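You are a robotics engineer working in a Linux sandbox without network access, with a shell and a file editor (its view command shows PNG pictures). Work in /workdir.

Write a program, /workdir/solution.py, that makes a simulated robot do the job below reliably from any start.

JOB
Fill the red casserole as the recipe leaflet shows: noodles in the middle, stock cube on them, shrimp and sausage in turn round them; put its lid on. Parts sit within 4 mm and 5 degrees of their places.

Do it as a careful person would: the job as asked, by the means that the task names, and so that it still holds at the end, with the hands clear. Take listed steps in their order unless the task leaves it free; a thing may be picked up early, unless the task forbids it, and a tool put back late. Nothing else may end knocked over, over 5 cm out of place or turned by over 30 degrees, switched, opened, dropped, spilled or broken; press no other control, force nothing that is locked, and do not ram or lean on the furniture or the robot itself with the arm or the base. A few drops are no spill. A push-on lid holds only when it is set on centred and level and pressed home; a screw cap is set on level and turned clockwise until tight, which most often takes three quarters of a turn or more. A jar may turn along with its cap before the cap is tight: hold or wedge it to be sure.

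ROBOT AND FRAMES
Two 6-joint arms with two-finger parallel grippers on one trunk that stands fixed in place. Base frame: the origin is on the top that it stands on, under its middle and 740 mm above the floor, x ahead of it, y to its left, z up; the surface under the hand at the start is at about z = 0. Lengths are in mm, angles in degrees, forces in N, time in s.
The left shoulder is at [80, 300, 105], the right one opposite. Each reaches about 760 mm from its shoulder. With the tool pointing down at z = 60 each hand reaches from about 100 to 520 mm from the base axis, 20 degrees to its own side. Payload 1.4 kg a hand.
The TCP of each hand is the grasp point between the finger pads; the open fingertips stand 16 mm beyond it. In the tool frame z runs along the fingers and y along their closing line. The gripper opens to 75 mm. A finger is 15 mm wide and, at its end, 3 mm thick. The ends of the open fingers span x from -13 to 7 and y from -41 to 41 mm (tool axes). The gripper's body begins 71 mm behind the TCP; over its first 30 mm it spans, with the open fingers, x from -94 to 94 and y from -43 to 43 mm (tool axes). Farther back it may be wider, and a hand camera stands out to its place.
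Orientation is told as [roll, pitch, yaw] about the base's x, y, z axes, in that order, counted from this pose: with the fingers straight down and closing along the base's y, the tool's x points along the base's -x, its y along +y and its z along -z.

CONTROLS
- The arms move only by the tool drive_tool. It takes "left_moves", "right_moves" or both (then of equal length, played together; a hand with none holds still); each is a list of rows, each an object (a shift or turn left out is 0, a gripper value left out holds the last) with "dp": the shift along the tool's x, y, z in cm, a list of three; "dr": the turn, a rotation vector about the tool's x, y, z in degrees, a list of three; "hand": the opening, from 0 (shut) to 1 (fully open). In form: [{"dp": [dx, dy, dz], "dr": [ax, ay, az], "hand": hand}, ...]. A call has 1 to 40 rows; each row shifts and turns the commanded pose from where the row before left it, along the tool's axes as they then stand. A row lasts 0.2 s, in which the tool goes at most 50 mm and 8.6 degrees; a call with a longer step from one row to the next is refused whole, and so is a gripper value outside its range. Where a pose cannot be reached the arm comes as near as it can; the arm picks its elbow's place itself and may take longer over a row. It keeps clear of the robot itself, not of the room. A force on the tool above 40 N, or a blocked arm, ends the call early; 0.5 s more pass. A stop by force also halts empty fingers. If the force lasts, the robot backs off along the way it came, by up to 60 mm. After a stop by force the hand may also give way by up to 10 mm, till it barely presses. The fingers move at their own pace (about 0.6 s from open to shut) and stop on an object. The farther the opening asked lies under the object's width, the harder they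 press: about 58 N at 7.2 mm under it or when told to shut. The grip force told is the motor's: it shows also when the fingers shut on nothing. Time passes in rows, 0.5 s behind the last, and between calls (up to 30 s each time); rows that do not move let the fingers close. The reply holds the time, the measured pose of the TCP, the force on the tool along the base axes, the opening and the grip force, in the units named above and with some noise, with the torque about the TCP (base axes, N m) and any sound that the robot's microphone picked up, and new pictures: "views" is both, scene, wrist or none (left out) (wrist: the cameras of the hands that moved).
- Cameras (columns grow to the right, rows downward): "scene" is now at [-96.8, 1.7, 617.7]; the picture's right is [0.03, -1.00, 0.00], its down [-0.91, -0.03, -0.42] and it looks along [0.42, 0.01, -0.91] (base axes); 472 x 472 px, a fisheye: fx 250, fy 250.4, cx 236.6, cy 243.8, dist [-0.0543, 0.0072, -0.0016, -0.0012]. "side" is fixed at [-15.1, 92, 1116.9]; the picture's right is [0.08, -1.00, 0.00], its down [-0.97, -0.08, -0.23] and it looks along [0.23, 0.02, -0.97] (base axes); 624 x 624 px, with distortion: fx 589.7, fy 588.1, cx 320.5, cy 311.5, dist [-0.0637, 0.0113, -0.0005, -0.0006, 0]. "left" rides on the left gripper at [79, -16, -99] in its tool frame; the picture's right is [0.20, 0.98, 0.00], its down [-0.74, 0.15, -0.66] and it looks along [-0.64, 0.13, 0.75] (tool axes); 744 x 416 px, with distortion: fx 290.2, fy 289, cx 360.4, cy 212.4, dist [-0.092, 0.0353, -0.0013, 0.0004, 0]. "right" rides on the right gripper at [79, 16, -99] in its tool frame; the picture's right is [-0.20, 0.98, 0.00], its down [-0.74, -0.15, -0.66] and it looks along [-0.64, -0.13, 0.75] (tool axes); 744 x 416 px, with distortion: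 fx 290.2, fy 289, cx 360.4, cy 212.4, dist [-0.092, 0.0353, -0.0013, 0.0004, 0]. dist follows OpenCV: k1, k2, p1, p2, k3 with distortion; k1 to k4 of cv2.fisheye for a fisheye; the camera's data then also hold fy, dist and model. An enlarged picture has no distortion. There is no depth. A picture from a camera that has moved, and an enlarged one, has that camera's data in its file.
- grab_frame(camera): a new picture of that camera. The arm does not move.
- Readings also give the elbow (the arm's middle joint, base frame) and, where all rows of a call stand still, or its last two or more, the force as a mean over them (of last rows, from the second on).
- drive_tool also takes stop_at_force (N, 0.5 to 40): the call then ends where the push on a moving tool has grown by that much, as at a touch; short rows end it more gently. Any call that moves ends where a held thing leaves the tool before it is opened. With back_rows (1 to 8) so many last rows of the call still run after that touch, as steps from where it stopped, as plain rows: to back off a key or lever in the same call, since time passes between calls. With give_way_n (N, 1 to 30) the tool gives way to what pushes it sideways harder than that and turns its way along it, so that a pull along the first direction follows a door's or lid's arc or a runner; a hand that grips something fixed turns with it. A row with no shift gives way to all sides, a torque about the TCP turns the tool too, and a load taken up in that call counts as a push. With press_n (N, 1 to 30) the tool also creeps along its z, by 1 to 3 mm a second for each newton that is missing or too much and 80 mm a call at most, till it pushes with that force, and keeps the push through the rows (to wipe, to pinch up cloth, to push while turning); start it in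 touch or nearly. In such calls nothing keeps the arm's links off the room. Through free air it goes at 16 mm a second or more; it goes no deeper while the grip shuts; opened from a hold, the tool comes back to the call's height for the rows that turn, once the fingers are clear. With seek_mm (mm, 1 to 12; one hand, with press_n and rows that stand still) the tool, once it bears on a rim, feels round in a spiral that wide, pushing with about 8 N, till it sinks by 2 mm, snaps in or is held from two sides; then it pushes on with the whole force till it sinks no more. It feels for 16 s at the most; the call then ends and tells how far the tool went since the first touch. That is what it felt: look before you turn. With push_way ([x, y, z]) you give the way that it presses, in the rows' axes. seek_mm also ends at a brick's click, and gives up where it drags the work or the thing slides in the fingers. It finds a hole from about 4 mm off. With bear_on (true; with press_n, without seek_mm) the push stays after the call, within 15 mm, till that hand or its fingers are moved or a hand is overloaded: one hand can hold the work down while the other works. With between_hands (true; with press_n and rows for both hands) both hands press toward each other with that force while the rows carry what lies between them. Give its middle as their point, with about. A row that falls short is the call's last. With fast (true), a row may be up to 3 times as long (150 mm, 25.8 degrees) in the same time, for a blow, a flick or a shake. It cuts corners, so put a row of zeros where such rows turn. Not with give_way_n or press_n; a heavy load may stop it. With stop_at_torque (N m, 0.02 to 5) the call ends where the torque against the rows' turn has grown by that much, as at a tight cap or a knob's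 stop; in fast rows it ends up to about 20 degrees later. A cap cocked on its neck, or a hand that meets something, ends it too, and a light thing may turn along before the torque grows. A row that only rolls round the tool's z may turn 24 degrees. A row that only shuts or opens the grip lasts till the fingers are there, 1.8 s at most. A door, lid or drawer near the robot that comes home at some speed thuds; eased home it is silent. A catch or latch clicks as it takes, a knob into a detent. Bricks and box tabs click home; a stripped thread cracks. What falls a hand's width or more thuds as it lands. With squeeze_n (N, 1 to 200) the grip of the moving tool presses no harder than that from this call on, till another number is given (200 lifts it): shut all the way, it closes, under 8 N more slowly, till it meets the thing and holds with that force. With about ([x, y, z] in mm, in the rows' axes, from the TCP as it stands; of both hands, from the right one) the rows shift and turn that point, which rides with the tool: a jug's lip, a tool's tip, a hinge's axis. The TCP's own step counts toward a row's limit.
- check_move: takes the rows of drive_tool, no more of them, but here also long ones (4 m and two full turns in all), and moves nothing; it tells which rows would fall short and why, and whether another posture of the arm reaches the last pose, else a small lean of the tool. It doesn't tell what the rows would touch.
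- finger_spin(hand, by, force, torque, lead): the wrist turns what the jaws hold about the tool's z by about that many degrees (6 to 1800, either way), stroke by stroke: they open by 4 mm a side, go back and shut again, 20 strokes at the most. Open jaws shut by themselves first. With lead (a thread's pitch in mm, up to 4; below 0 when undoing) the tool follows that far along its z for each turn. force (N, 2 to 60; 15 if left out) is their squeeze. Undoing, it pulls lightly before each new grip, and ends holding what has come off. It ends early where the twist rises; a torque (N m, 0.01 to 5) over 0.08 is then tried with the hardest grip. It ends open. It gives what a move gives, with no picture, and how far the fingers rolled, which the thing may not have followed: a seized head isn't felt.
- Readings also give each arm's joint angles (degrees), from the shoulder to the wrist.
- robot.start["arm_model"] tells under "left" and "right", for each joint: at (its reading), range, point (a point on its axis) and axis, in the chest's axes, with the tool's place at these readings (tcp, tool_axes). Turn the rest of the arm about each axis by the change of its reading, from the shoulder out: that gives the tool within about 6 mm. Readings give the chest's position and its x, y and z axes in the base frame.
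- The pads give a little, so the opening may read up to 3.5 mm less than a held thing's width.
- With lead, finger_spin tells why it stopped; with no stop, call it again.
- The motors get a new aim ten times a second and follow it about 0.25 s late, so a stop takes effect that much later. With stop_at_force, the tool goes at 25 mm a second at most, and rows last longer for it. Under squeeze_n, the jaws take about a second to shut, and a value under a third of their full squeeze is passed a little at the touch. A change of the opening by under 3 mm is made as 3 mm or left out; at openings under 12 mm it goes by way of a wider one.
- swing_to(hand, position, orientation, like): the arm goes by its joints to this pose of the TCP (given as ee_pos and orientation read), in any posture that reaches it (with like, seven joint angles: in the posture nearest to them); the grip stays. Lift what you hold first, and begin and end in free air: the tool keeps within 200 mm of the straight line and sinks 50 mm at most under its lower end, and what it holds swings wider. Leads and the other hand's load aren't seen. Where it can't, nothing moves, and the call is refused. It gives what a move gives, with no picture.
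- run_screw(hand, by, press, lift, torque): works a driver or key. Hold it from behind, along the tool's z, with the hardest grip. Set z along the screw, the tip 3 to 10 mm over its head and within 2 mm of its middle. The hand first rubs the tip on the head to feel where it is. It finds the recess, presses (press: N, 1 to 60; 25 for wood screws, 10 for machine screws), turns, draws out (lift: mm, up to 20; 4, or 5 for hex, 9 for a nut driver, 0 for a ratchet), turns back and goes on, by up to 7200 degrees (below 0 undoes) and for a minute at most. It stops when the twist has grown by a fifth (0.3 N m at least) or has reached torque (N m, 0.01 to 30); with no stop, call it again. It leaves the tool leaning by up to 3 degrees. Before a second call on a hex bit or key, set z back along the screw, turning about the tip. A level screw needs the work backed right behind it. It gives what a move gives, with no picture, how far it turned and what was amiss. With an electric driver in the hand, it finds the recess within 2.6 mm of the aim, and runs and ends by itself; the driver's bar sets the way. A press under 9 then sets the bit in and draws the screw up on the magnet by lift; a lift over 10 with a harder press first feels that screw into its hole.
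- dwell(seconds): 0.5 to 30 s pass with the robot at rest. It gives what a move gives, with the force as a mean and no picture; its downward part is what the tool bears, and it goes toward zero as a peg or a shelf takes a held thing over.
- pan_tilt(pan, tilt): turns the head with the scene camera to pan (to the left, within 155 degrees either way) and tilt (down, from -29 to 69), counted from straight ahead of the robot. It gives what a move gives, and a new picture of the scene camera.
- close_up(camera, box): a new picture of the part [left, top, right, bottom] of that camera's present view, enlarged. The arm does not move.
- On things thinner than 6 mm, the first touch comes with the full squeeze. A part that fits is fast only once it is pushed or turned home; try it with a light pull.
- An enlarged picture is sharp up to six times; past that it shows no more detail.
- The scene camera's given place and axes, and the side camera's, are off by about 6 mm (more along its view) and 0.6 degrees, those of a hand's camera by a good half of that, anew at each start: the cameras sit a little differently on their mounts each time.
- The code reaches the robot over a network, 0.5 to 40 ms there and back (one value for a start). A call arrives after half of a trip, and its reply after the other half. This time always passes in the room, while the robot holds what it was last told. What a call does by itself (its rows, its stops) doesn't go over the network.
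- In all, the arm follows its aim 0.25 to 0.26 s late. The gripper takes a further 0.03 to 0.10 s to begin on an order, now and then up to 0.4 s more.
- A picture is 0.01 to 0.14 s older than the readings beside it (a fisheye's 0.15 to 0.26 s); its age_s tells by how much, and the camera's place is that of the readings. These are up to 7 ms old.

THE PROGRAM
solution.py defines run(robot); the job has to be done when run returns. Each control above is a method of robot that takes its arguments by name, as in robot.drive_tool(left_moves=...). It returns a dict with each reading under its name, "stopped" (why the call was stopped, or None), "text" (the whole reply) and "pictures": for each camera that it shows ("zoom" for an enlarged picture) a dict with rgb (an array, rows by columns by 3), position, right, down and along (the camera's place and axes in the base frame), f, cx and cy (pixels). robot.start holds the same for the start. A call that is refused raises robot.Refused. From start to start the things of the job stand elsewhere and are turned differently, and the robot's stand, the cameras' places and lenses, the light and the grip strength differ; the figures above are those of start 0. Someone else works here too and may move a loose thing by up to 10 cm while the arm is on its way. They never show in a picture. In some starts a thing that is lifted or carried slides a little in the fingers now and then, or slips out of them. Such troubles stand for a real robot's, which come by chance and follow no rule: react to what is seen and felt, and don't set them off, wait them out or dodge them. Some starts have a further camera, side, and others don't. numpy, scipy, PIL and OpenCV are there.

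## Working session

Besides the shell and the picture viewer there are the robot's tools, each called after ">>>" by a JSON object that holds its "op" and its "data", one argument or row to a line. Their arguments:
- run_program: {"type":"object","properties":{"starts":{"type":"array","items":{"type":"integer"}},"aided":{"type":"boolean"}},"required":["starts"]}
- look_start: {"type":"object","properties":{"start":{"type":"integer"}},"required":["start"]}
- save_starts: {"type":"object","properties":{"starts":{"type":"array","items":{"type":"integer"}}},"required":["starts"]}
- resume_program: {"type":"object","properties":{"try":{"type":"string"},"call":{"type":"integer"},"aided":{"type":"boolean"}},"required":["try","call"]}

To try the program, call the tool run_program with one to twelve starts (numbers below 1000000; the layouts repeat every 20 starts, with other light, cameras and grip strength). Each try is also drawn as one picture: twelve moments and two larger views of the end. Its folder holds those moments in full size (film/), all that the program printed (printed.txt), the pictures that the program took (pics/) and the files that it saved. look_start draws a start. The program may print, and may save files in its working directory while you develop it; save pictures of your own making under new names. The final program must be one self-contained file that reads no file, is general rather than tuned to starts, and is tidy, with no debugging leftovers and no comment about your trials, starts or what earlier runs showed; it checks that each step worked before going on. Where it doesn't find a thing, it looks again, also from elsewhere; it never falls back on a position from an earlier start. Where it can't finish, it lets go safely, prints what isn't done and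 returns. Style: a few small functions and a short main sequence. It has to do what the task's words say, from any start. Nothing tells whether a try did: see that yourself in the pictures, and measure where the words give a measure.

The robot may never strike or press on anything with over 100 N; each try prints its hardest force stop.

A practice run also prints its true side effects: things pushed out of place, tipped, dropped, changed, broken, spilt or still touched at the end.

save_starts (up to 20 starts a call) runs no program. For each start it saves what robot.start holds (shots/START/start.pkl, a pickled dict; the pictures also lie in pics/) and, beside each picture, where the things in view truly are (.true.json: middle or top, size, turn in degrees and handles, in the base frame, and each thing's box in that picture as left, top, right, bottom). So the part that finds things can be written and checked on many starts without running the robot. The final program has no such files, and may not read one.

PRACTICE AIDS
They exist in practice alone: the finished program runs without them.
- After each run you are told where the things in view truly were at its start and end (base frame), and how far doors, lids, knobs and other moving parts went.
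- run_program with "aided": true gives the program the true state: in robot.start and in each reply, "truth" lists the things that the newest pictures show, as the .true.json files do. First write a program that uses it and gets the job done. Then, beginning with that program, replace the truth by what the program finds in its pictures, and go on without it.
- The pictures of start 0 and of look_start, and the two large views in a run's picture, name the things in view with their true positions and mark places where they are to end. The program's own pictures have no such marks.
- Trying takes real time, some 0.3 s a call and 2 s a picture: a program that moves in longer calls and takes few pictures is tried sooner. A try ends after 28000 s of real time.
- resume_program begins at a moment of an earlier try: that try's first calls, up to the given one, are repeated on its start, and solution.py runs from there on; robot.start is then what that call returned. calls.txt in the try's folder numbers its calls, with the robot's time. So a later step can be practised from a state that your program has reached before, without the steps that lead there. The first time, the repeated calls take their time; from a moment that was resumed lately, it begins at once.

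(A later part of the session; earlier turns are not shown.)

```bash
cd /workdir && wc -l src/*.py && cat build.sh && cat src/a_geometry.py src/b_arm.py
```

```text
   87 src/a_geometry.py
  281 src/b_arm.py
  117 src/c_casserole.py
  119 src/d_things.py
  155 src/e_sight.py
  235 src/f_plan.py
  164 src/g_scene.py
  234 src/h_moves.py
  122 src/i_main.py
 1514 total
#!/bin/bash
# usage: build.sh extra-files...   (core parts + given files -> solution.py)
cd /workdir; cat "$@" > solution.py; python3 -c "import ast;ast.parse(open('solution.py').read())"
"""Fills the red casserole as its recipe leaflet shows, then puts the lid on.

Lengths are in mm and angles in degrees. A pose is a 4 x 4 matrix in the base frame.
"""
from dataclasses import dataclass, field, replace
from functools import cache, cached_property
from itertools import product

import cv2
import numpy as np
from numpy.linalg import inv, norm
from scipy.optimize import least_squares
from scipy.spatial.transform import Rotation


class Trouble(Exception):
    """A step did not work."""


# ---------------------------------------------------------------- poses

def shift(x=0.0, y=0.0, z=0.0):
    offsets = np.stack(np.broadcast_arrays(x, y, z), -1)
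    pose = np.tile(np.eye(4), offsets.shape[:-1] + (1, 1))
    pose[..., :3, 3] = offsets
    return pose


def turn(axis, degrees):
    angle = np.radians(degrees)
    i, j = ('xyz'.index(axis) + 1) % 3, ('xyz'.index(axis) + 2) % 3
    pose = np.tile(np.eye(4), np.shape(angle) + (1, 1))
    pose[..., i, i] = pose[..., j, j] = np.cos(angle)
    pose[..., j, i], pose[..., i, j] = np.sin(angle), -np.sin(angle)
    return pose


def twist(numbers):
    """The pose of a shift and a rotation vector."""
    pose = shift(*numbers[:3])
    pose[:3, :3] = Rotation.from_rotvec(numbers[3:], degrees=True).as_matrix()
    return pose


def untwist(pose):
    return np.r_[pose[:3, 3], Rotation.from_matrix(pose[:3, :3]).as_rotvec(degrees=True)]


def apply(pose, points):
    return np.asarray(points) @ np.swapaxes(pose[..., :3, :3], -1, -2) + pose[..., None, :3, 3]


def heading(pose):
    return np.degrees(np.arctan2(pose[1, 0], pose[0, 0]))


def slant(pose):
    return np.degrees(np.arccos(np.clip(pose[..., 2, 2], -1, 1)))


def difference(pose, other):
    """How far apart two poses are, in mm and in degrees."""
    change = untwist(inv(pose) @ other)
    return norm(change[:3]), norm(change[3:])


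def levelled(pose):
    return shift(*pose[:3, 3]) @ turn('z', heading(pose))


def about(pose, change):
    """The pose shifted, and turned about its own origin, along the base axes."""
    return shift(*pose[:3, 3]) @ change @ shift(*-pose[:3, 3]) @ pose


def grid(*axes):
    return np.array(list(product(*axes)), float)


def circle(radius, z=0.0, count=24):
    angle = np.linspace(0, 2 * np.pi, count, endpoint=False)
    return np.c_[radius * np.cos(angle), radius * np.sin(angle), np.full(count, z)]


def soften(misses):
    """Shrinks large misses, so that they count for little in a least-squares fit."""
    return np.sign(misses) * np.sqrt(np.log1p(misses ** 2))


# ---------------------------------------------------------------- cameras

class View:
    """An enlarged picture, which has no distortion, with the pose of its camera and the shapes that block it."""

    def __init__(self, picture, pose, blocks=()):
        self.rgb = picture['rgb'].astype(np.float32)
        self.focal, self.centre = picture['f'], np.array([picture['cx'], picture['cy']])
        self.pose = pose
        self.clear = np.pad(np.ones(np.subtract(self.rgb.shape[:2], 8), bool), 4) & ~self.silhouette(blocks)

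    @cached_property
    def logs(self):
        return np.log(cv2.GaussianBlur(self.rgb, (0, 0), 1) + 12)

    def contrast(self, weights):
        image = self.logs @ np.float32(weights)
        return image - np.median(image[::4, ::4])

    @cached_property
    def warmth(self):
        """Red and brown are positive, yellow and green negative; wood, white and grey are zero."""
        burnt_out = np.clip((self.rgb[..., 0] - 232) / 15, 0, 1) * np.clip(self.logs @ [10, 0, -10] - 2.6, 0, 1)
        return self.contrast([1, -1.75, .75]) + .08 * burnt_out

    def pixels(self, points):
        return flatten(points, self.pose) * self.focal + self.centre

    def rays(self, pixels):
        """Directions in the camera's own axes."""
        return np.c_[(pixels - self.centre) / self.focal, np.ones(len(pixels))]

    def pixel_size(self, point):
        return norm(point - self.pose[:3, 3]) / self.focal

    def at_height(self, point, z):
        """Where the line of sight through a point is at a given height."""
        eye = self.pose[:3, 3]
        return eye + (point - eye) * (z - eye[2]) / (point[2] - eye[2])

    def sample(self, image, points):
        """The image at a two-dimensional array of points, NaN outside it."""
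        pixels = self.pixels(points).astype(np.float32)
        return cv2.remap(np.float32(image), pixels, None, cv2.INTER_LINEAR, borderValue=(np.nan,) * 3)

    def shows(self, points):
        column, row = np.clip(self.pixels(points), 0, np.subtract(self.clear.shape[::-1], 1)).astype(int).T
        return self.clear[row, column]

    def silhouette(self, shapes):
        return fill_hulls(self.rgb.shape[:2], map(self.pixels, shapes))


def flatten(points, camera):
    local = (points - camera[:3, 3]) @ camera[:3, :3]
    return local[..., :2] / np.maximum(local[..., 2:], 1)


def fill_hulls(size, pixel_sets):
    mask = np.zeros(size, np.uint8)
    for pixels in pixel_sets:
        cv2.fillConvexPoly(mask, cv2.convexHull(np.int32(np.clip(pixels, -1e5, 1e5).round())), 1)
    return mask > 0


def camera_pose(picture):
    pose = shift(*picture['position'])
    pose[:3, :3] = Rotation.from_matrix(np.c_[picture['right'], picture['down'], picture['along']]).as_matrix()
    return pose


def close_up(robot, name, pose, points):
    """A picture that just holds the points, or the whole view if there are none."""
    lens = robot.start['pictures'][name]
    size = np.array(lens['rgb'].shape[1::-1])
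    low, high = np.zeros(2), size
    if points is not None:
        local = apply(inv(pose), points)
        aside = norm(local[:, :2], axis=1)
        angle = np.minimum(np.arctan2(aside, local[:, 2]), 1.1)
        out = angle if lens.get('model') == 'fisheye' else np.tan(angle)
        out = out * (1 + lens['dist'][0] * out ** 2 + lens['dist'][1] * out ** 4)
        pixels = local[:, :2] * (lens['f'] * out / aside)[:, None] + [lens['cx'], lens['cy']]
        low, high = np.clip(pixels.min(0), 0, size - 60), np.clip(pixels.max(0), 60, size)
    return robot.close_up(camera=name, box=[int(side) for side in np.r_[low, high]])['pictures']['zoom']


# ---------------------------------------------------------------- arms

UPPER_ARM, FOREARM, WRIST, ELBOW_BEND = 264.0, 252.2, 74.0, 13.76
LINKS = [shift(x=20), shift(z=UPPER_ARM), shift(z=FOREARM), shift(z=WRIST), shift(), shift(44, 0, 166.3)]
LOWEST = np.array([-130, -80, 22, -85, -82, -114])
HIGHEST = np.array([130, 110, 168, 86, 82, 114])
DOWN = turn('y', 180)

# How an arm differs from its readings: what is expected, and how far off that may be.
FLAWS = np.array([[0, 0, 0, 0, -.8, 0],                      # shoulder mount
                  [0, 0, 0, 0, 0, 0],                        # camera mount
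                  [0, 0, 0, 0, 0, 0],                        # joint offsets
                  [0, .04, .1, .3, .85, 0],                  # sag per N m
                  [.21, .05, .03, .08, .11, .04]])           # slack in the gears
FLAW_SPREAD = np.array([[12, 12, 6, .5, .5, .1], [2, 2, 2.5, .3, .3, .3], [2, 1.5, 1.5, 2.5, 2, 4],
                        [1e-3, .03, .06, .15, .2, 1e-3], [.04, .03, .02, .04, .05, .03]])


def forward(shoulder, joints):
    angles = joints + ELBOW_BEND * np.array([0, 0, -1, 1, 0, 0])
    pose = shoulder
    for number, (axis, link) in enumerate(zip('zyyyxz', LINKS)):
        pose = pose @ turn(axis, angles[..., number]) @ link
    return pose


def inverse(shoulder, pose):
    """The joint angles for tool poses, NaN where the arm is too short."""
    wrist = inv(shoulder) @ pose @ inv(LINKS[5])
    swing = np.degrees(np.arctan2(wrist[..., 1, 3], wrist[..., 0, 3]))
    wrist = turn('z', -swing) @ wrist
    pitch = np.arctan2(wrist[..., 0, 2], wrist[..., 2, 2]) % (2 * np.pi)
    out = wrist[..., 0, 3] - LINKS[0][0, 3] - WRIST * np.sin(pitch)
    up = wrist[..., 2, 3] - WRIST * np.cos(pitch)
    with np.errstate(invalid='ignore'):
        bend = np.arccos((out ** 2 + up ** 2 - UPPER_ARM ** 2 - FOREARM ** 2) / (2 * UPPER_ARM * FOREARM))
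    upper = np.arctan2(out, up) - np.arctan2(FOREARM * np.sin(bend), UPPER_ARM + FOREARM * np.cos(bend))
    elbow = bend + np.radians(ELBOW_BEND)
    lean = -np.arcsin(np.clip(wrist[..., 1, 2], -1, 1))
    roll = np.arctan2(wrist[..., 1, 0], wrist[..., 1, 1])
    return np.degrees(np.stack([np.radians(swing), upper, elbow, pitch - upper - elbow, lean, roll], -1))


def burden(joints):
    """The arm's weight on each joint, in N m."""
    upper, fore, wrist, lean = np.sin(np.radians([joints[1], joints[1:3].sum() - ELBOW_BEND,
                                                  joints[1:4].sum(), joints[4]]))
    return np.r_[0, np.cumsum([1.6 * wrist, 5 * fore, 8.5 * upper])[::-1], -.6 * lean, 0]


def fingers(opening):
    """The two fingers in the tool's axes, amply."""
    sections = ((18, -8, 6), (-12, -32, 8.5), (-37, -54, 18), (-55, -96, 26))
    return [np.array([(x, side * (opening / 2 + y), z) for z, back, thick in sections
                      for x, y in product((back, 10), (-2.5, thick))]) for side in (1, -1)]


class Arm:
    """One arm with its camera. `motors` are the angles it reads, `joints` the true ones."""

    def __init__(self, robot, name):
        self.robot, self.name = robot, name
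        self.side = 1 if name == 'left' else -1
        self.origin = shift(60, 300 * self.side, 105)
        self.parked = np.array([30. * self.side, -25, 80, 80, 0, 0])
        self.flaws = FLAWS.copy()
        self.read(robot.start)
        self.mount = inv(forward(self.origin, self.motors)) @ camera_pose(robot.start['pictures'][name])
        self.aim, self.load = self.motors, None
        self.friction, self.bias = np.array([.45, 1.3, 1, 1.1, .9, .9]), np.zeros(6)
        self.way, self.turned_at, self.play_then = np.zeros(6), self.motors, np.zeros(6)

    def read(self, reply):
        pose = shift(*reply[self.name + '_ee_pos'])
        pose[:3, :3] = Rotation.from_euler('xyz', reply[self.name + '_orientation'], degrees=True).as_matrix()
        self.motors = inverse(self.origin, pose @ DOWN)
        self.opening = reply[self.name + '_opening']

    def play(self, motors):
        """Where each joint is within its slack, from -1 to 1."""
        return np.clip(self.play_then - (motors - self.turned_at) / np.maximum(self.flaws[4], .01), -1, 1)

    def true_joints(self, motors, play):
        return motors + self.flaws[2] + self.flaws[3] * burden(motors) + self.flaws[4] * play

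    def camera_at(self, motors, play):
        return forward(self.shoulder, self.true_joints(motors, play)) @ self.lens

    @property
    def shoulder(self):
        return self.origin @ twist(self.flaws[0])

    @property
    def lens(self):
        return self.mount @ twist(self.flaws[1])

    @property
    def joints(self):
        return self.true_joints(self.motors, self.play(self.motors))

    @property
    def pose(self):
        return forward(self.shoulder, self.joints)

    def spare(self, joints):
        """Degrees left to the nearest joint limit, negative when out of reach."""
        motors = joints - self.flaws[2]
        return np.nan_to_num(np.minimum(motors - LOWEST, HIGHEST - motors).min(-1), nan=-99)

    def look(self, points=None):
        picture = close_up(self.robot, self.name, self.pose @ self.lens, points)
        self.motors = inverse(self.origin, camera_pose(picture) @ inv(self.mount))
        view = View(picture, self.pose @ self.lens, [apply(self.pose, finger) for finger in fingers(self.opening)])
        view.posture = self.motors, self.play(self.motors)
        return view

    def lead(self, motors):
        """How far the aim has to be ahead of the motors to overcome their friction and the load."""
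        load = np.r_[1, .45 + .095 * abs(burden(motors)[1]), 1, 1, 1, 1]
        return self.way * self.friction * load + self.bias

    def rows_to(self, aim, step):
        aim = np.clip(aim, LOWEST - 1.5, HIGHEST + 1.5)
        span = aim - self.aim
        lengths = np.abs(span) @ np.array([11, 11, 9, 4.3, 3, .8]), np.abs(span).sum()
        for count in range(1, int(max(lengths[0] / step, lengths[1] / 8)) + 2):
            poses = forward(self.origin, self.aim + span * np.linspace(0, 1, count + 1)[:, None])
            moves = np.array([untwist(move) for move in inv(poses[:-1]) @ poses[1:]])
            if norm(moves[:, :3], axis=1).max() <= step and norm(moves[:, 3:], axis=1).max() <= 8:
                break
        self.aim = aim
        return [{'dp': list(move[:3] / 10), 'dr': list(move[3:])} for move in moves]

    def drive(self, rows, **options):
        for first in range(0, len(rows), 40):
            reply = self.robot.drive_tool(**{self.name + '_moves': rows[first:first + 40]}, **options)
            self.read(reply)
            if reply['stopped'] or 'short' in reply['text']:
                print('STOP', reply['stopped'], [x for x in reply['text'].split('\n') if 'short' in x], self.aim.round(1), self.motors.round(1))  # DEBUG
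                self.aim, self.way, self.bias = self.motors, np.zeros(6), np.zeros(6)
                raise Trouble(f"the {self.name} arm was stopped: {reply['stopped'] or 'it fell short'}")

    def follow(self, path, step=40):
        """Goes through true joint angles, at most `step` mm in a row."""
        rows, motors, aim_before = [], self.motors, self.aim
        for joints in path:
            change = joints - self.true_joints(motors, self.play(motors))
            moving = np.abs(change) > .07
            turning = moving & (np.sign(change) != self.way)
            if turning.any():
                self.play_then = np.where(turning, self.play(motors), self.play_then)
                self.turned_at = np.where(turning, motors, self.turned_at)
                self.way = np.where(turning, np.sign(change), self.way)
                rows += self.rows_to(np.where(turning, motors + self.lead(motors), self.aim), 40)
            motors = np.where(moving, 2 * joints - self.true_joints(joints, -self.way), motors)
            rows += self.rows_to(np.where(moving, motors + self.lead(motors), self.aim), step)
        self.drive(rows + [{}] * (2 if step > 15 else 0))
        surplus = np.where(self.aim != aim_before, self.aim - self.motors - self.lead(self.motors), 0)
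        usual = np.clip(surplus, -.5, .5)
        self.friction = np.clip(self.friction + .12 * usual * self.way, .2, 2.5)
        self.bias = np.clip(self.bias + .12 * usual + .7 * (surplus - usual), -1.5, 1.5)

    def line(self, pose, step=12):
        """Goes straight to a tool pose."""
        start = self.pose
        move = untwist(inv(start) @ pose)
        shares = np.linspace(0, 1, int(norm(move[:3]) / 12) + 2)[1:]
        path = inverse(self.shoulder, np.array([start @ twist(move * share) for share in shares]))
        if self.spare(path).min() < -2:
            raise Trouble(f'the {self.name} arm cannot reach')
        self.follow(path, step)

    def settle(self, pose, within=1.0, tries=6):
        """Brings the tool to a pose, at the last with the joints that step most finely; gives the distance left."""
        def miss(actual):
            return np.r_[(pose - actual)[:3, 3], heading(pose @ inv(actual))]

        for _ in range(tries):
            now, joints = miss(self.pose), self.joints
            if norm(now * [1, 1, .7, .7]) < within:
                break
            fine = np.eye(6)[[1, 3, 4, 5]]
            effects = np.array([now - miss(nudged) for nudged in forward(self.shoulder, joints + fine)])
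            change = np.linalg.solve(effects.T, now) @ fine
            if np.abs(change[:5]).max() < 1.2 and self.spare(joints + change) > 0:
                self.follow([joints + change], 12)
            else:
                self.line(pose)
        return norm(miss(self.pose)[:3])

    def grip(self, opening, **options):
        self.drive([{'hand': opening / 75}], **options)
```

```bash
cd /workdir && cat src/c_casserole.py src/d_things.py src/e_sight.py
```

```text
# ---------------------------------------------------------------- the casserole
# Its own frame: the origin under its middle, x to the right and y along the handles, as on the leaflet.

RIM_RADIUS, RIM_Z, FLOOR_Z = 110.0, 68.0, 5.0
HANDLE_Z = 56.0


def handle_marks():
    """Points on the middle line of the two handles, and the level direction across it."""
    legs = [([side * (31 - .13 * (out - 118)), end * out, HANDLE_Z], [side, .13 * end, 0])
            for end, side, out in product((1, -1), (1, -1), range(120, 136, 3))]
    return np.array(legs).transpose(1, 0, 2)


def ridges(view, image, points, across, width, reach, contrast):
    """Finds a bright line of the image near each point; gives which were found, and their rays."""
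    offsets = np.arange(-reach - width, reach + width + .1, .25)
    side = int(width * 4)
    profiles = view.sample(image, points[:, None] + across[:, None] * offsets[:, None])
    height = np.nan_to_num(profiles[:, side:-side] - np.maximum(profiles[:, :-2 * side], profiles[:, 2 * side:]))
    found = np.flatnonzero(height.max(1) > contrast)
    window = height[found].argmax(1)[:, None] + np.arange(2 * side + 1)
    bump = profiles[found[:, None], window]
    bump = np.nan_to_num(np.clip(bump - (bump[:, [side]] + bump[:, [0, -1]].max(1)[:, None]) / 2, 0, None))
    middle = (bump * offsets[window]).sum(1) / bump.sum(1)
    return found, view.rays(view.pixels(points[found] + across[found] * middle[:, None]))


def rim_image(view):
    rgb = cv2.GaussianBlur(view.rgb, (0, 0), .7)
    return (rgb[..., 0] - rgb[..., 1:].mean(2)) / (rgb.sum(2) + 30)


def handle_image(view):
    return -np.log(cv2.GaussianBlur(view.rgb, (0, 0), .7)[..., 0].clip(45))


def sight_marks(view, pot, reach):
    """The rim's red line and the black handles: points, directions along them, and the rays that show them."""
    marks = []
    for image, (points, across), width, contrast in (
            (rim_image(view), (circle(RIM_RADIUS, RIM_Z, 120), circle(1, 0, 120)), 3.25, .05),
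            (handle_image(view), handle_marks(), 10, .35)):
        image = np.where(view.clear, image, np.nan)
        found, rays = ridges(view, image, apply(pot, points), across @ pot[:3, :3].T, width, reach, contrast)
        marks.append([points[found], np.cross([0, 0, 1], across[found]), rays])
    return np.concatenate(marks, axis=1)


def mark_misses(marks, camera, pot):
    """By how many mm the rays miss their marks."""
    points, along, rays = marks
    local = inv(pot) @ camera
    normals = np.cross(rays @ local[:3, :3].T, along)
    return ((points - local[:3, 3]) * normals).sum(1) / norm(normals, axis=1)


def fit_casserole(view, pot, reach, spread):
    """The casserole's pose as this view shows it, within a spread in its own axes, and the marks that fit it."""
    change = np.zeros(6)
    for reach, scale in ((reach, reach / 6), (min(reach, 8), 1), (4, .4), (3, .3)):
        marks = sight_marks(view, pot @ twist(change), reach)
        change = least_squares(
            lambda x: np.r_[soften(mark_misses(marks, view.pose, pot @ twist(x)) / scale) / 2, x / spread], change).x
    pot = pot @ twist(change)
    return pot, marks[:, np.abs(mark_misses(marks, view.pose, pot)) < .9]


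def calibrate(arm, scene):
    """Learns how the arm differs from its readings, from pictures of the casserole in many postures."""
    views = []
    for joints in calibration_postures(arm, scene):
        travel(arm, scene, joints)
        views.append(arm.look())

    def misses(numbers):
        arm.flaws = FLAWS + numbers.reshape(FLAWS.shape) * FLAW_SPREAD
        return np.concatenate([mark_misses(marks, arm.camera_at(*view.posture), scene.pot)
                               for view, marks in sightings] + [numbers])

    numbers = np.zeros(FLAWS.size)
    for reach in (32, 20, 8):
        for view in views:
            view.pose = arm.camera_at(*view.posture)
        sightings = [(view, fit_casserole(view, scene.pot, reach, [reach, reach, 5, 1, 1, 3])[1])
                     for view in views]
        sightings = [(view, marks) for view, marks in sightings if marks.shape[1] >= 40]
        numbers = least_squares(misses, numbers, loss='cauchy').x
    error = np.abs(misses(numbers))
    print('cal', arm.name, len(sightings), np.percentile(error, [50, 90]).round(2), arm.flaws[:3].round(1).tolist())  # DEBUG
    if len(sightings) < 6 or np.percentile(error, 75) > 1.2:
        raise Trouble(f'the {arm.name} arm could not be calibrated')


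def calibration_postures(arm, scene, count=10):
    """Widely differing postures from which the hand's camera has a good view of the rim."""
    x, y = scene.pot[:2, 3]
    low, high = [150, y - 330, TRAVEL_Z, -10, -20, -105], [x + 80, y + 150, TRAVEL_Z + 50, 45, 20, 105]
    x, y, z, tilt, lean, roll = np.random.default_rng(0).uniform(low, high, (5000, 6)).T
    swing = np.degrees(np.arctan2(y - arm.origin[1, 3], x - arm.origin[0, 3]))
    poses = shift(x, y, z) @ turn('z', swing) @ turn('y', 180 - tilt) @ turn('x', lean) @ turn('z', roll)
    joints = inverse(arm.shoulder, poses)
    cameras = inv(poses @ arm.lens) @ scene.pot
    rim = apply(cameras, circle(RIM_RADIUS, RIM_Z))
    across, down = rim[..., 0] / np.abs(rim[..., 2]), rim[..., 1] / np.abs(rim[..., 2])
    seen = (rim[..., 2] > 0) & (np.abs(across) < 1.2) & (np.abs(down) < .68) & (np.abs(across) > down + .4)
    above = apply(inv(cameras), np.zeros((1, 3)))[:, 0] - [0, 0, RIM_Z]
    good = (arm.spare(joints) > 4) & (seen.mean(1) > .55) & (norm(above[:, :2], axis=1) < 1.6 * above[:, 2])
    joints = joints[good][clearance(arm, scene, poses[good], 75) > 18]
    if len(joints) < count:
        raise Trouble(f'the {arm.name} arm has no view of the casserole')
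    chosen = [0]
    while len(chosen) < count:
        chosen.append(norm((joints[:, None] - joints[chosen]) * [2, 1.5, 1, 1, 1, .5], axis=2).min(1).argmax())
    return sorted(joints[chosen], key=lambda posture: posture[5])


# ---------------------------------------------------------------- the things

@dataclass(eq=False)
class Kind:
    name: str
    half: tuple              # half its size
    rounding: float          # the corner radius of its outline from above
    pieces: list             # point sets whose convex hulls make up its shape
    turns: int               # how often it looks the same in a full turn
    warmth: tuple = ()       # the range of its colour, from the end that is nearer to zero
    glossy: bool = False     # whether its lower half takes on the colour of the ground
    grip_yaws: tuple = ()    # ways in which the fingers may close on it
    tip_gap: float = 6       # how far the fingertips stay above its foot
    squeeze: float = 6       # N
    upright: 'Kind' = None   # what it is when stood up, if it lies on its side

    @property
    def family(self):
        return self.upright or self


@dataclass(eq=False)
class Solid:
    """A box with rounded upright edges."""
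    pose: np.ndarray
    half: tuple
    rounding: float = 0

    def distance(self, points):
        local = np.abs(apply(inv(self.pose), points)) - self.half
        corner = local[..., :2] + self.rounding
        side = norm(np.maximum(corner, 0), axis=-1) + np.minimum(corner.max(-1), 0) - self.rounding
        return np.hypot(np.maximum(side, 0), np.maximum(local[..., 2], 0)) + np.minimum(
            np.maximum(side, local[..., 2]), 0)

    def corners(self):
        return np.maximum(apply(self.pose, block(self.half, 0)), [-np.inf, -np.inf, 0])


@dataclass(eq=False)
class Thing:
    kind: Kind
    pose: np.ndarray
    quality: float = 1                           # how well its outline fitted
    surveyed: np.ndarray = None                  # its place as the head's camera saw it
    failed: list = field(default_factory=list)   # the tool poses of grasps that did not work on it

    @property
    def middle(self):
        return self.pose[:3, 3]

    @property
    def solid(self):
        return Solid(self.pose, self.kind.half, self.kind.rounding)

    def shapes(self, grown=0):
        return [apply(self.pose, piece * (1 + grown / np.array(self.kind.half))) for piece in self.kind.pieces]


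def lathe(*rings):
    return np.vstack([circle(radius, z, 36) for radius, z in rings])


def block(half, bevel):
    return np.vstack([grid((1, -1), (1, -1), (1, -1)) * (np.array(half) - bevel * (1 - axis)) for axis in np.eye(3)])


def chain(*beads):
    """A bent body through beads given by x, y, z, radius and half height."""
    ball = np.vstack([circle(np.cos(angle), np.sin(angle), 16) for angle in np.radians(range(-88, 89, 22))])
    beads = [ball * [radius, radius, height] + [x, y, z] for x, y, z, radius, height in beads]
    return [np.vstack(pair) for pair in zip(beads, beads[1:])]


def fallen(kind):
    """The same thing on its side, with its axis along x."""
    return replace(kind, half=kind.half[::-1], rounding=min(kind.rounding, 4), turns=2, grip_yaws=(0, 90),
                   pieces=[apply(turn('y', 90), piece) for piece in kind.pieces], upright=kind)


def alike(kind):
    """The turns that leave a thing looking the same."""
    return turn('z', np.arange(kind.turns) * 360 / kind.turns)


def nearest_alike(kind, pose, other):
    """The same thing's pose, turned as nearly like another as it looks the same."""
    poses = pose @ alike(kind)
    return poses[(poses[:, :3, :3] * other[:3, :3]).sum((1, 2)).argmax()]


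NOODLES = Kind('noodle block', (23, 45, 12), 0, [block((23, 44.5, 10), 2.6)], 2, (-.12, -.33),
               grip_yaws=(90,), squeeze=12)
SHRIMP = Kind('shrimp', (20.5, 16.5, 7.5), 13,
              chain((-11.5, -9.9, -1.8, 7.6, 5.7), (-14.2, -1.8, -.3, 7.2, 5.3), (-9.4, 5.5, .3, 8.7, 7.2),
                    (-1.6, 8.7, .3, 8.9, 7.3), (7, 5.3, 0, 9.7, 8.2), (11.5, -4, 0, 9.8, 7)), 1, (.05, 2),
              grip_yaws=(80, 90, 100, -80, -90, -100), tip_gap=1.5)
SAUSAGE = Kind('sausage', (16.5, 16.5, 14), 16.5,
               [lathe((13.8, -13.6), (15.8, -10.4), (16.7, -4), (16.7, 4), (15.8, 10.4), (13.8, 13.6))], 24, (.15, 2),
               glossy=True, grip_yaws=(0,))
CUBE = Kind('stock cube', (10.5, 10.5, 9.5), 0, [block((10.5, 10.5, 9.5), .6)], 4, (.05, 2), grip_yaws=(0,), tip_gap=4)
KNOB = Kind('lid', (17, 17, 6), 17, [lathe((16, -6), (17, -4), (17, 4), (15, 6)), lathe((8, -6), (8, -20)),
                                     lathe((15, -22), (9, -18))], 24, grip_yaws=(0,), tip_gap=-3, squeeze=200)
HOLED_ROUND = Kind('holed sausage round', (17, 17, 10.5), 17, [lathe((15, -10.5), (17, 0), (15, 10.5))], 24, (.15, 2))
PEPPER = Kind('pepper square', (16, 16, 5), 5, [block((16, 16, 5), 3)], 4, (-.35, -3))
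BLADE = Kind('shut fingers', (9, 0, 12), 0, [block((9, 0, 12), 0)], 2, grip_yaws=(0,), tip_gap=7)
FINGER_BACK = 4.5
POSTURES = {SAUSAGE: [SAUSAGE, fallen(SAUSAGE)], PEPPER: [PEPPER], NOODLES: [NOODLES], SHRIMP: [SHRIMP],
            CUBE: [CUBE, fallen(CUBE)]}
KNOB_Z, LID_RADIUS, SEAT_Z = 52.0, 113.0, 61.0

# The leaflet's steps: what goes in, and its places in the casserole's frame.
QUARTERS = turn('z', [0, 90, 180, 270])
RECIPE = [(NOODLES, shift([23.8, -23.8], 0, FLOOR_Z + 12)),
          (SHRIMP, QUARTERS @ shift(-27.3, 76.6, FLOOR_Z + 7.5)),
          (SAUSAGE, QUARTERS @ shift(29.3, 71, FLOOR_Z + 14)),
          (CUBE, shift([0], 0, FLOOR_Z + 24 + 9.5))]


# ---------------------------------------------------------------- seeing things

def tone(view, kind):
    """1 where the picture has the colour of the kind, 0 on what lies behind it."""
    if kind is KNOB:
        return np.clip(-view.contrast([1, 0, 0]) / .3 - .7, 0, 1) * np.clip(2 - np.abs(view.warmth) / .05, 0, 1)
    return np.clip(view.warmth / (kind.warmth[0] * .7 + np.sign(kind.warmth[0]) * .06), 0, 1)


def hull_order(flat):
    return cv2.convexHull(np.float32(flat * 1000), returnPoints=False)[:, 0]


def covered(points, corners):
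    """Which flat points lie within a convex polygon."""
    sides, offsets = np.roll(corners, -1, 0) - corners, points[:, None] - corners
    return (sides[:, 0] * offsets[..., 1] - sides[:, 1] * offsets[..., 0] > 0).all(1)


def outline(kind, camera):
    """Points round a thing's outline, and the directions along it and out of it; all in the thing's axes."""
    loops = [piece[hull_order(flatten(piece, camera))] for piece in kind.pieces]
    found = []
    for loop in loops:
        loop = np.vstack([loop, loop[0]])
        way = np.r_[0, np.cumsum(norm(np.diff(flatten(loop, camera), axis=0), axis=1))] * norm(camera[:3, 3])
        stops = np.arange(0, way[-1], max(kind.half) / 14)
        behind, points, ahead = (np.array([np.interp(stops + lead, way, axis, period=way[-1]) for axis in loop.T]).T
                                 for lead in (-1, 0, 1))
        out = np.cross(ahead - behind, points - camera[:3, 3])
        found.append([points, ahead - behind, out / norm(out, axis=1)[:, None]])
    found = np.concatenate(found, axis=1)
    beside = flatten(found[0] + .05 * found[2], camera)
    return found[:, ~np.any([covered(beside, flatten(loop, camera)) for loop in loops], axis=0)]


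def steps(view, image, points, out, reach):
    """Finds where the image drops from 1 to 0 near each point; gives which were found, and their rays."""
    side, pitch = 7, .25
    offsets = np.arange(-reach - side * pitch, reach + side * pitch + .1, pitch)
    profiles = view.sample(image, points[:, None] + out[:, None] * offsets[:, None])
    windows = np.lib.stride_tricks.sliding_window_view(profiles, 2 * side + 1, axis=1)
    drop = np.nan_to_num(windows[..., :side].mean(2) - windows[..., -side:].mean(2))
    drop *= 1 - .3 * np.abs(offsets[side:-side]) / reach
    found = np.flatnonzero(drop.max(1) > .3)
    best = drop[found].argmax(1)
    window = windows[found, best]
    high, low = window[:, :3].mean(1), window[:, -3:].mean(1)
    share = np.clip((window.mean(1) - low) / np.maximum(high - low, .1), 0, 1)
    edge = offsets[side + best] + (share - .5) * (2 * side + 1) * pitch
    return found, view.rays(view.pixels(points[found] + out[found] * edge[:, None]))


def sight_outline(view, image, kind, pose, reach):
    """The marks on the part of a thing's outline that is in sight, and how many there should be."""
    points, along, out = outline(kind, inv(pose) @ view.pose)
    spots = apply(pose, points)
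    shown = np.flatnonzero(view.shows(spots) & (spots[:, 2] > pose[2, 3] - (5 if kind.glossy else 99)))
    if not len(shown):
        return np.zeros((3, 0, 3)), 0
    found, rays = steps(view, image, spots[shown], out[shown] @ pose[:3, :3].T, reach)
    return np.array([points[shown[found]], along[shown[found]], rays]), len(shown)


def fit_thing(views, kind, pose, spread, reach=6):
    """The pose that fits the outlines best within a spread along the base axes, and how well, from 0 to 1."""
    def misses(change):
        moved = about(pose, twist(change))
        return [mark_misses(marks, view.pose, moved) for view, (marks, _) in zip(views, sightings)]

    images, change = [tone(view, kind) for view in views], np.zeros(6)
    for reach in np.linspace(reach, 2.5, 3):
        sightings = [sight_outline(view, image, kind, about(pose, twist(change)), reach)
                     for view, image in zip(views, images)]
        change = least_squares(lambda x: np.r_[soften(np.concatenate(misses(x)) * 3 / reach) / 2, x / spread],
                               change, x_scale=spread, ftol=1e-3).x
    quality = min(np.exp(-(miss / (1 + view.pixel_size(pose[:3, 3]))) ** 2).sum() / max(count, 20)
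                  for view, miss, (_, count) in zip(views, misses(change), sightings))
    return about(pose, twist(change)), quality


def match(view, kind, spot, reach, ground):
    """The level pose near a spot at which a thing's silhouette best covers its colour."""
    sight = (spot - view.pose[:3, 3]) / norm(spot - view.pose[:3, 3])
    across = np.cross(view.pose[:3, 1], sight) / norm(np.cross(view.pose[:3, 1], sight))
    plane = np.array([across, np.cross(sight, across)])
    size = int(norm(kind.half)) + 6
    offsets = np.arange(-size - reach, size + reach + 1)
    image = np.where(view.clear, tone(view, kind) - .5, 0)
    patch = np.nan_to_num(view.sample(image, spot + np.dstack(np.meshgrid(offsets, offsets)) @ plane))
    options = []
    for spin in turn('z', np.arange(0, 360 / kind.turns, 15)):
        inside = np.uint8(fill_hulls((2 * size + 1,) * 2, (apply(spin, p) @ plane.T + size for p in kind.pieces)))
        template = 2 * np.float32(inside) - cv2.dilate(inside, np.ones((7, 7)))
        _, score, _, corner = cv2.minMaxLoc(cv2.matchTemplate(patch, template, cv2.TM_CCORR))
        options.append((score, spot + np.subtract(corner, reach) @ plane, spin))
    _, point, spin = max(options, key=lambda option: option[0])
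    for _ in range(2):
        point = view.at_height(point, ground(point, kind) + kind.half[2])
    return shift(*point) @ spin


def recognise(views, starts):
    """The kind, pose and quality that fit best from some first guesses; level unless two views show a clear tilt."""
    rise = .5 if len(views) == 1 else 4
    fits = [(kind, *fit_thing(views, kind, levelled(pose), [6, 6, rise, .2, .2, 15])) for kind, pose in starts]
    if len(views) > 1 and max(fit[2] for fit in fits) < .87:
        for (kind, pose, _), (x, y) in product(list(fits), ((1, 0), (-1, 0), (0, 1), (0, -1))):
            pose, quality = fit_thing(views, kind, about(pose, twist([0, 0, 0, 22 * x, 22 * y, 0])),
                                      [6, 6, rise, 15, 15, 15])
            fits.append((kind, pose, quality - (.08 if 10 < slant(pose) < 55 else 1)))
    return max(fits, key=lambda fit: fit[2])


def guesses(view, family, spot, reach, ground):
    return [(kind, match(view, kind, spot, reach, ground)) for kind in POSTURES.get(family, [family])]


def has_hole(view, pose):
    """Whether the top of an upright piece of sausage has a dark hole in it."""
    top = view.at_height(pose[:3, 3] + [0, 0, 10.5], pose[2, 3] + 10.5)
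    patch = view.sample(view.logs[..., 0], top + grid(range(-7, 8), range(-7, 8), [0])[None])
    return np.percentile(patch, 6) < np.percentile(patch, 75) - .55


def has_colours(view, thing, coloured):
    """Whether most of a thing has its colour, with a red tail on a shrimp and nothing red about the cube."""
    body = view.silhouette(thing.shapes()) & view.clear
    red = (view.warmth[body] > .22).sum() / max(body.sum(), 1)
    return coloured[body].sum() > .6 * body.sum() and {SHRIMP: red > .03, CUBE: red < .03}.get(thing.kind.family, True)


def find_things(view, free, ground):
    """The things within the free part of a picture."""
    things = []
    for family in POSTURES:
        low, high = sorted(family.warmth)
        coloured = (view.warmth > low) & (view.warmth < high) & ((view.contrast([1, -1, 0]) > 0) | (low < 0))
        mask = cv2.morphologyEx(np.uint8(coloured & free), cv2.MORPH_CLOSE, np.ones((3, 3)))
        for _ in range(16):
            _, deepest, _, pixel = cv2.minMaxLoc(cv2.distanceTransform(mask, cv2.DIST_L2, 3))
            spot = view.at_height(apply(view.pose, view.rays([pixel]))[0], 20)
            if deepest * view.pixel_size(spot) < .55 * min(family.half):
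                break
            cv2.circle(mask, pixel, int(deepest * 1.3), 0, -1)
            thing = Thing(*recognise([view], guesses(view, family, spot, int(max(family.half)), ground)))
            if thing.quality > .4 and has_colours(view, thing, coloured & free):
                if family is SAUSAGE and has_hole(view, thing.pose):
                    thing.kind = HOLED_ROUND
                things.append(thing)
                free = free & ~view.silhouette(thing.shapes(2))
                mask &= free
    return things
```

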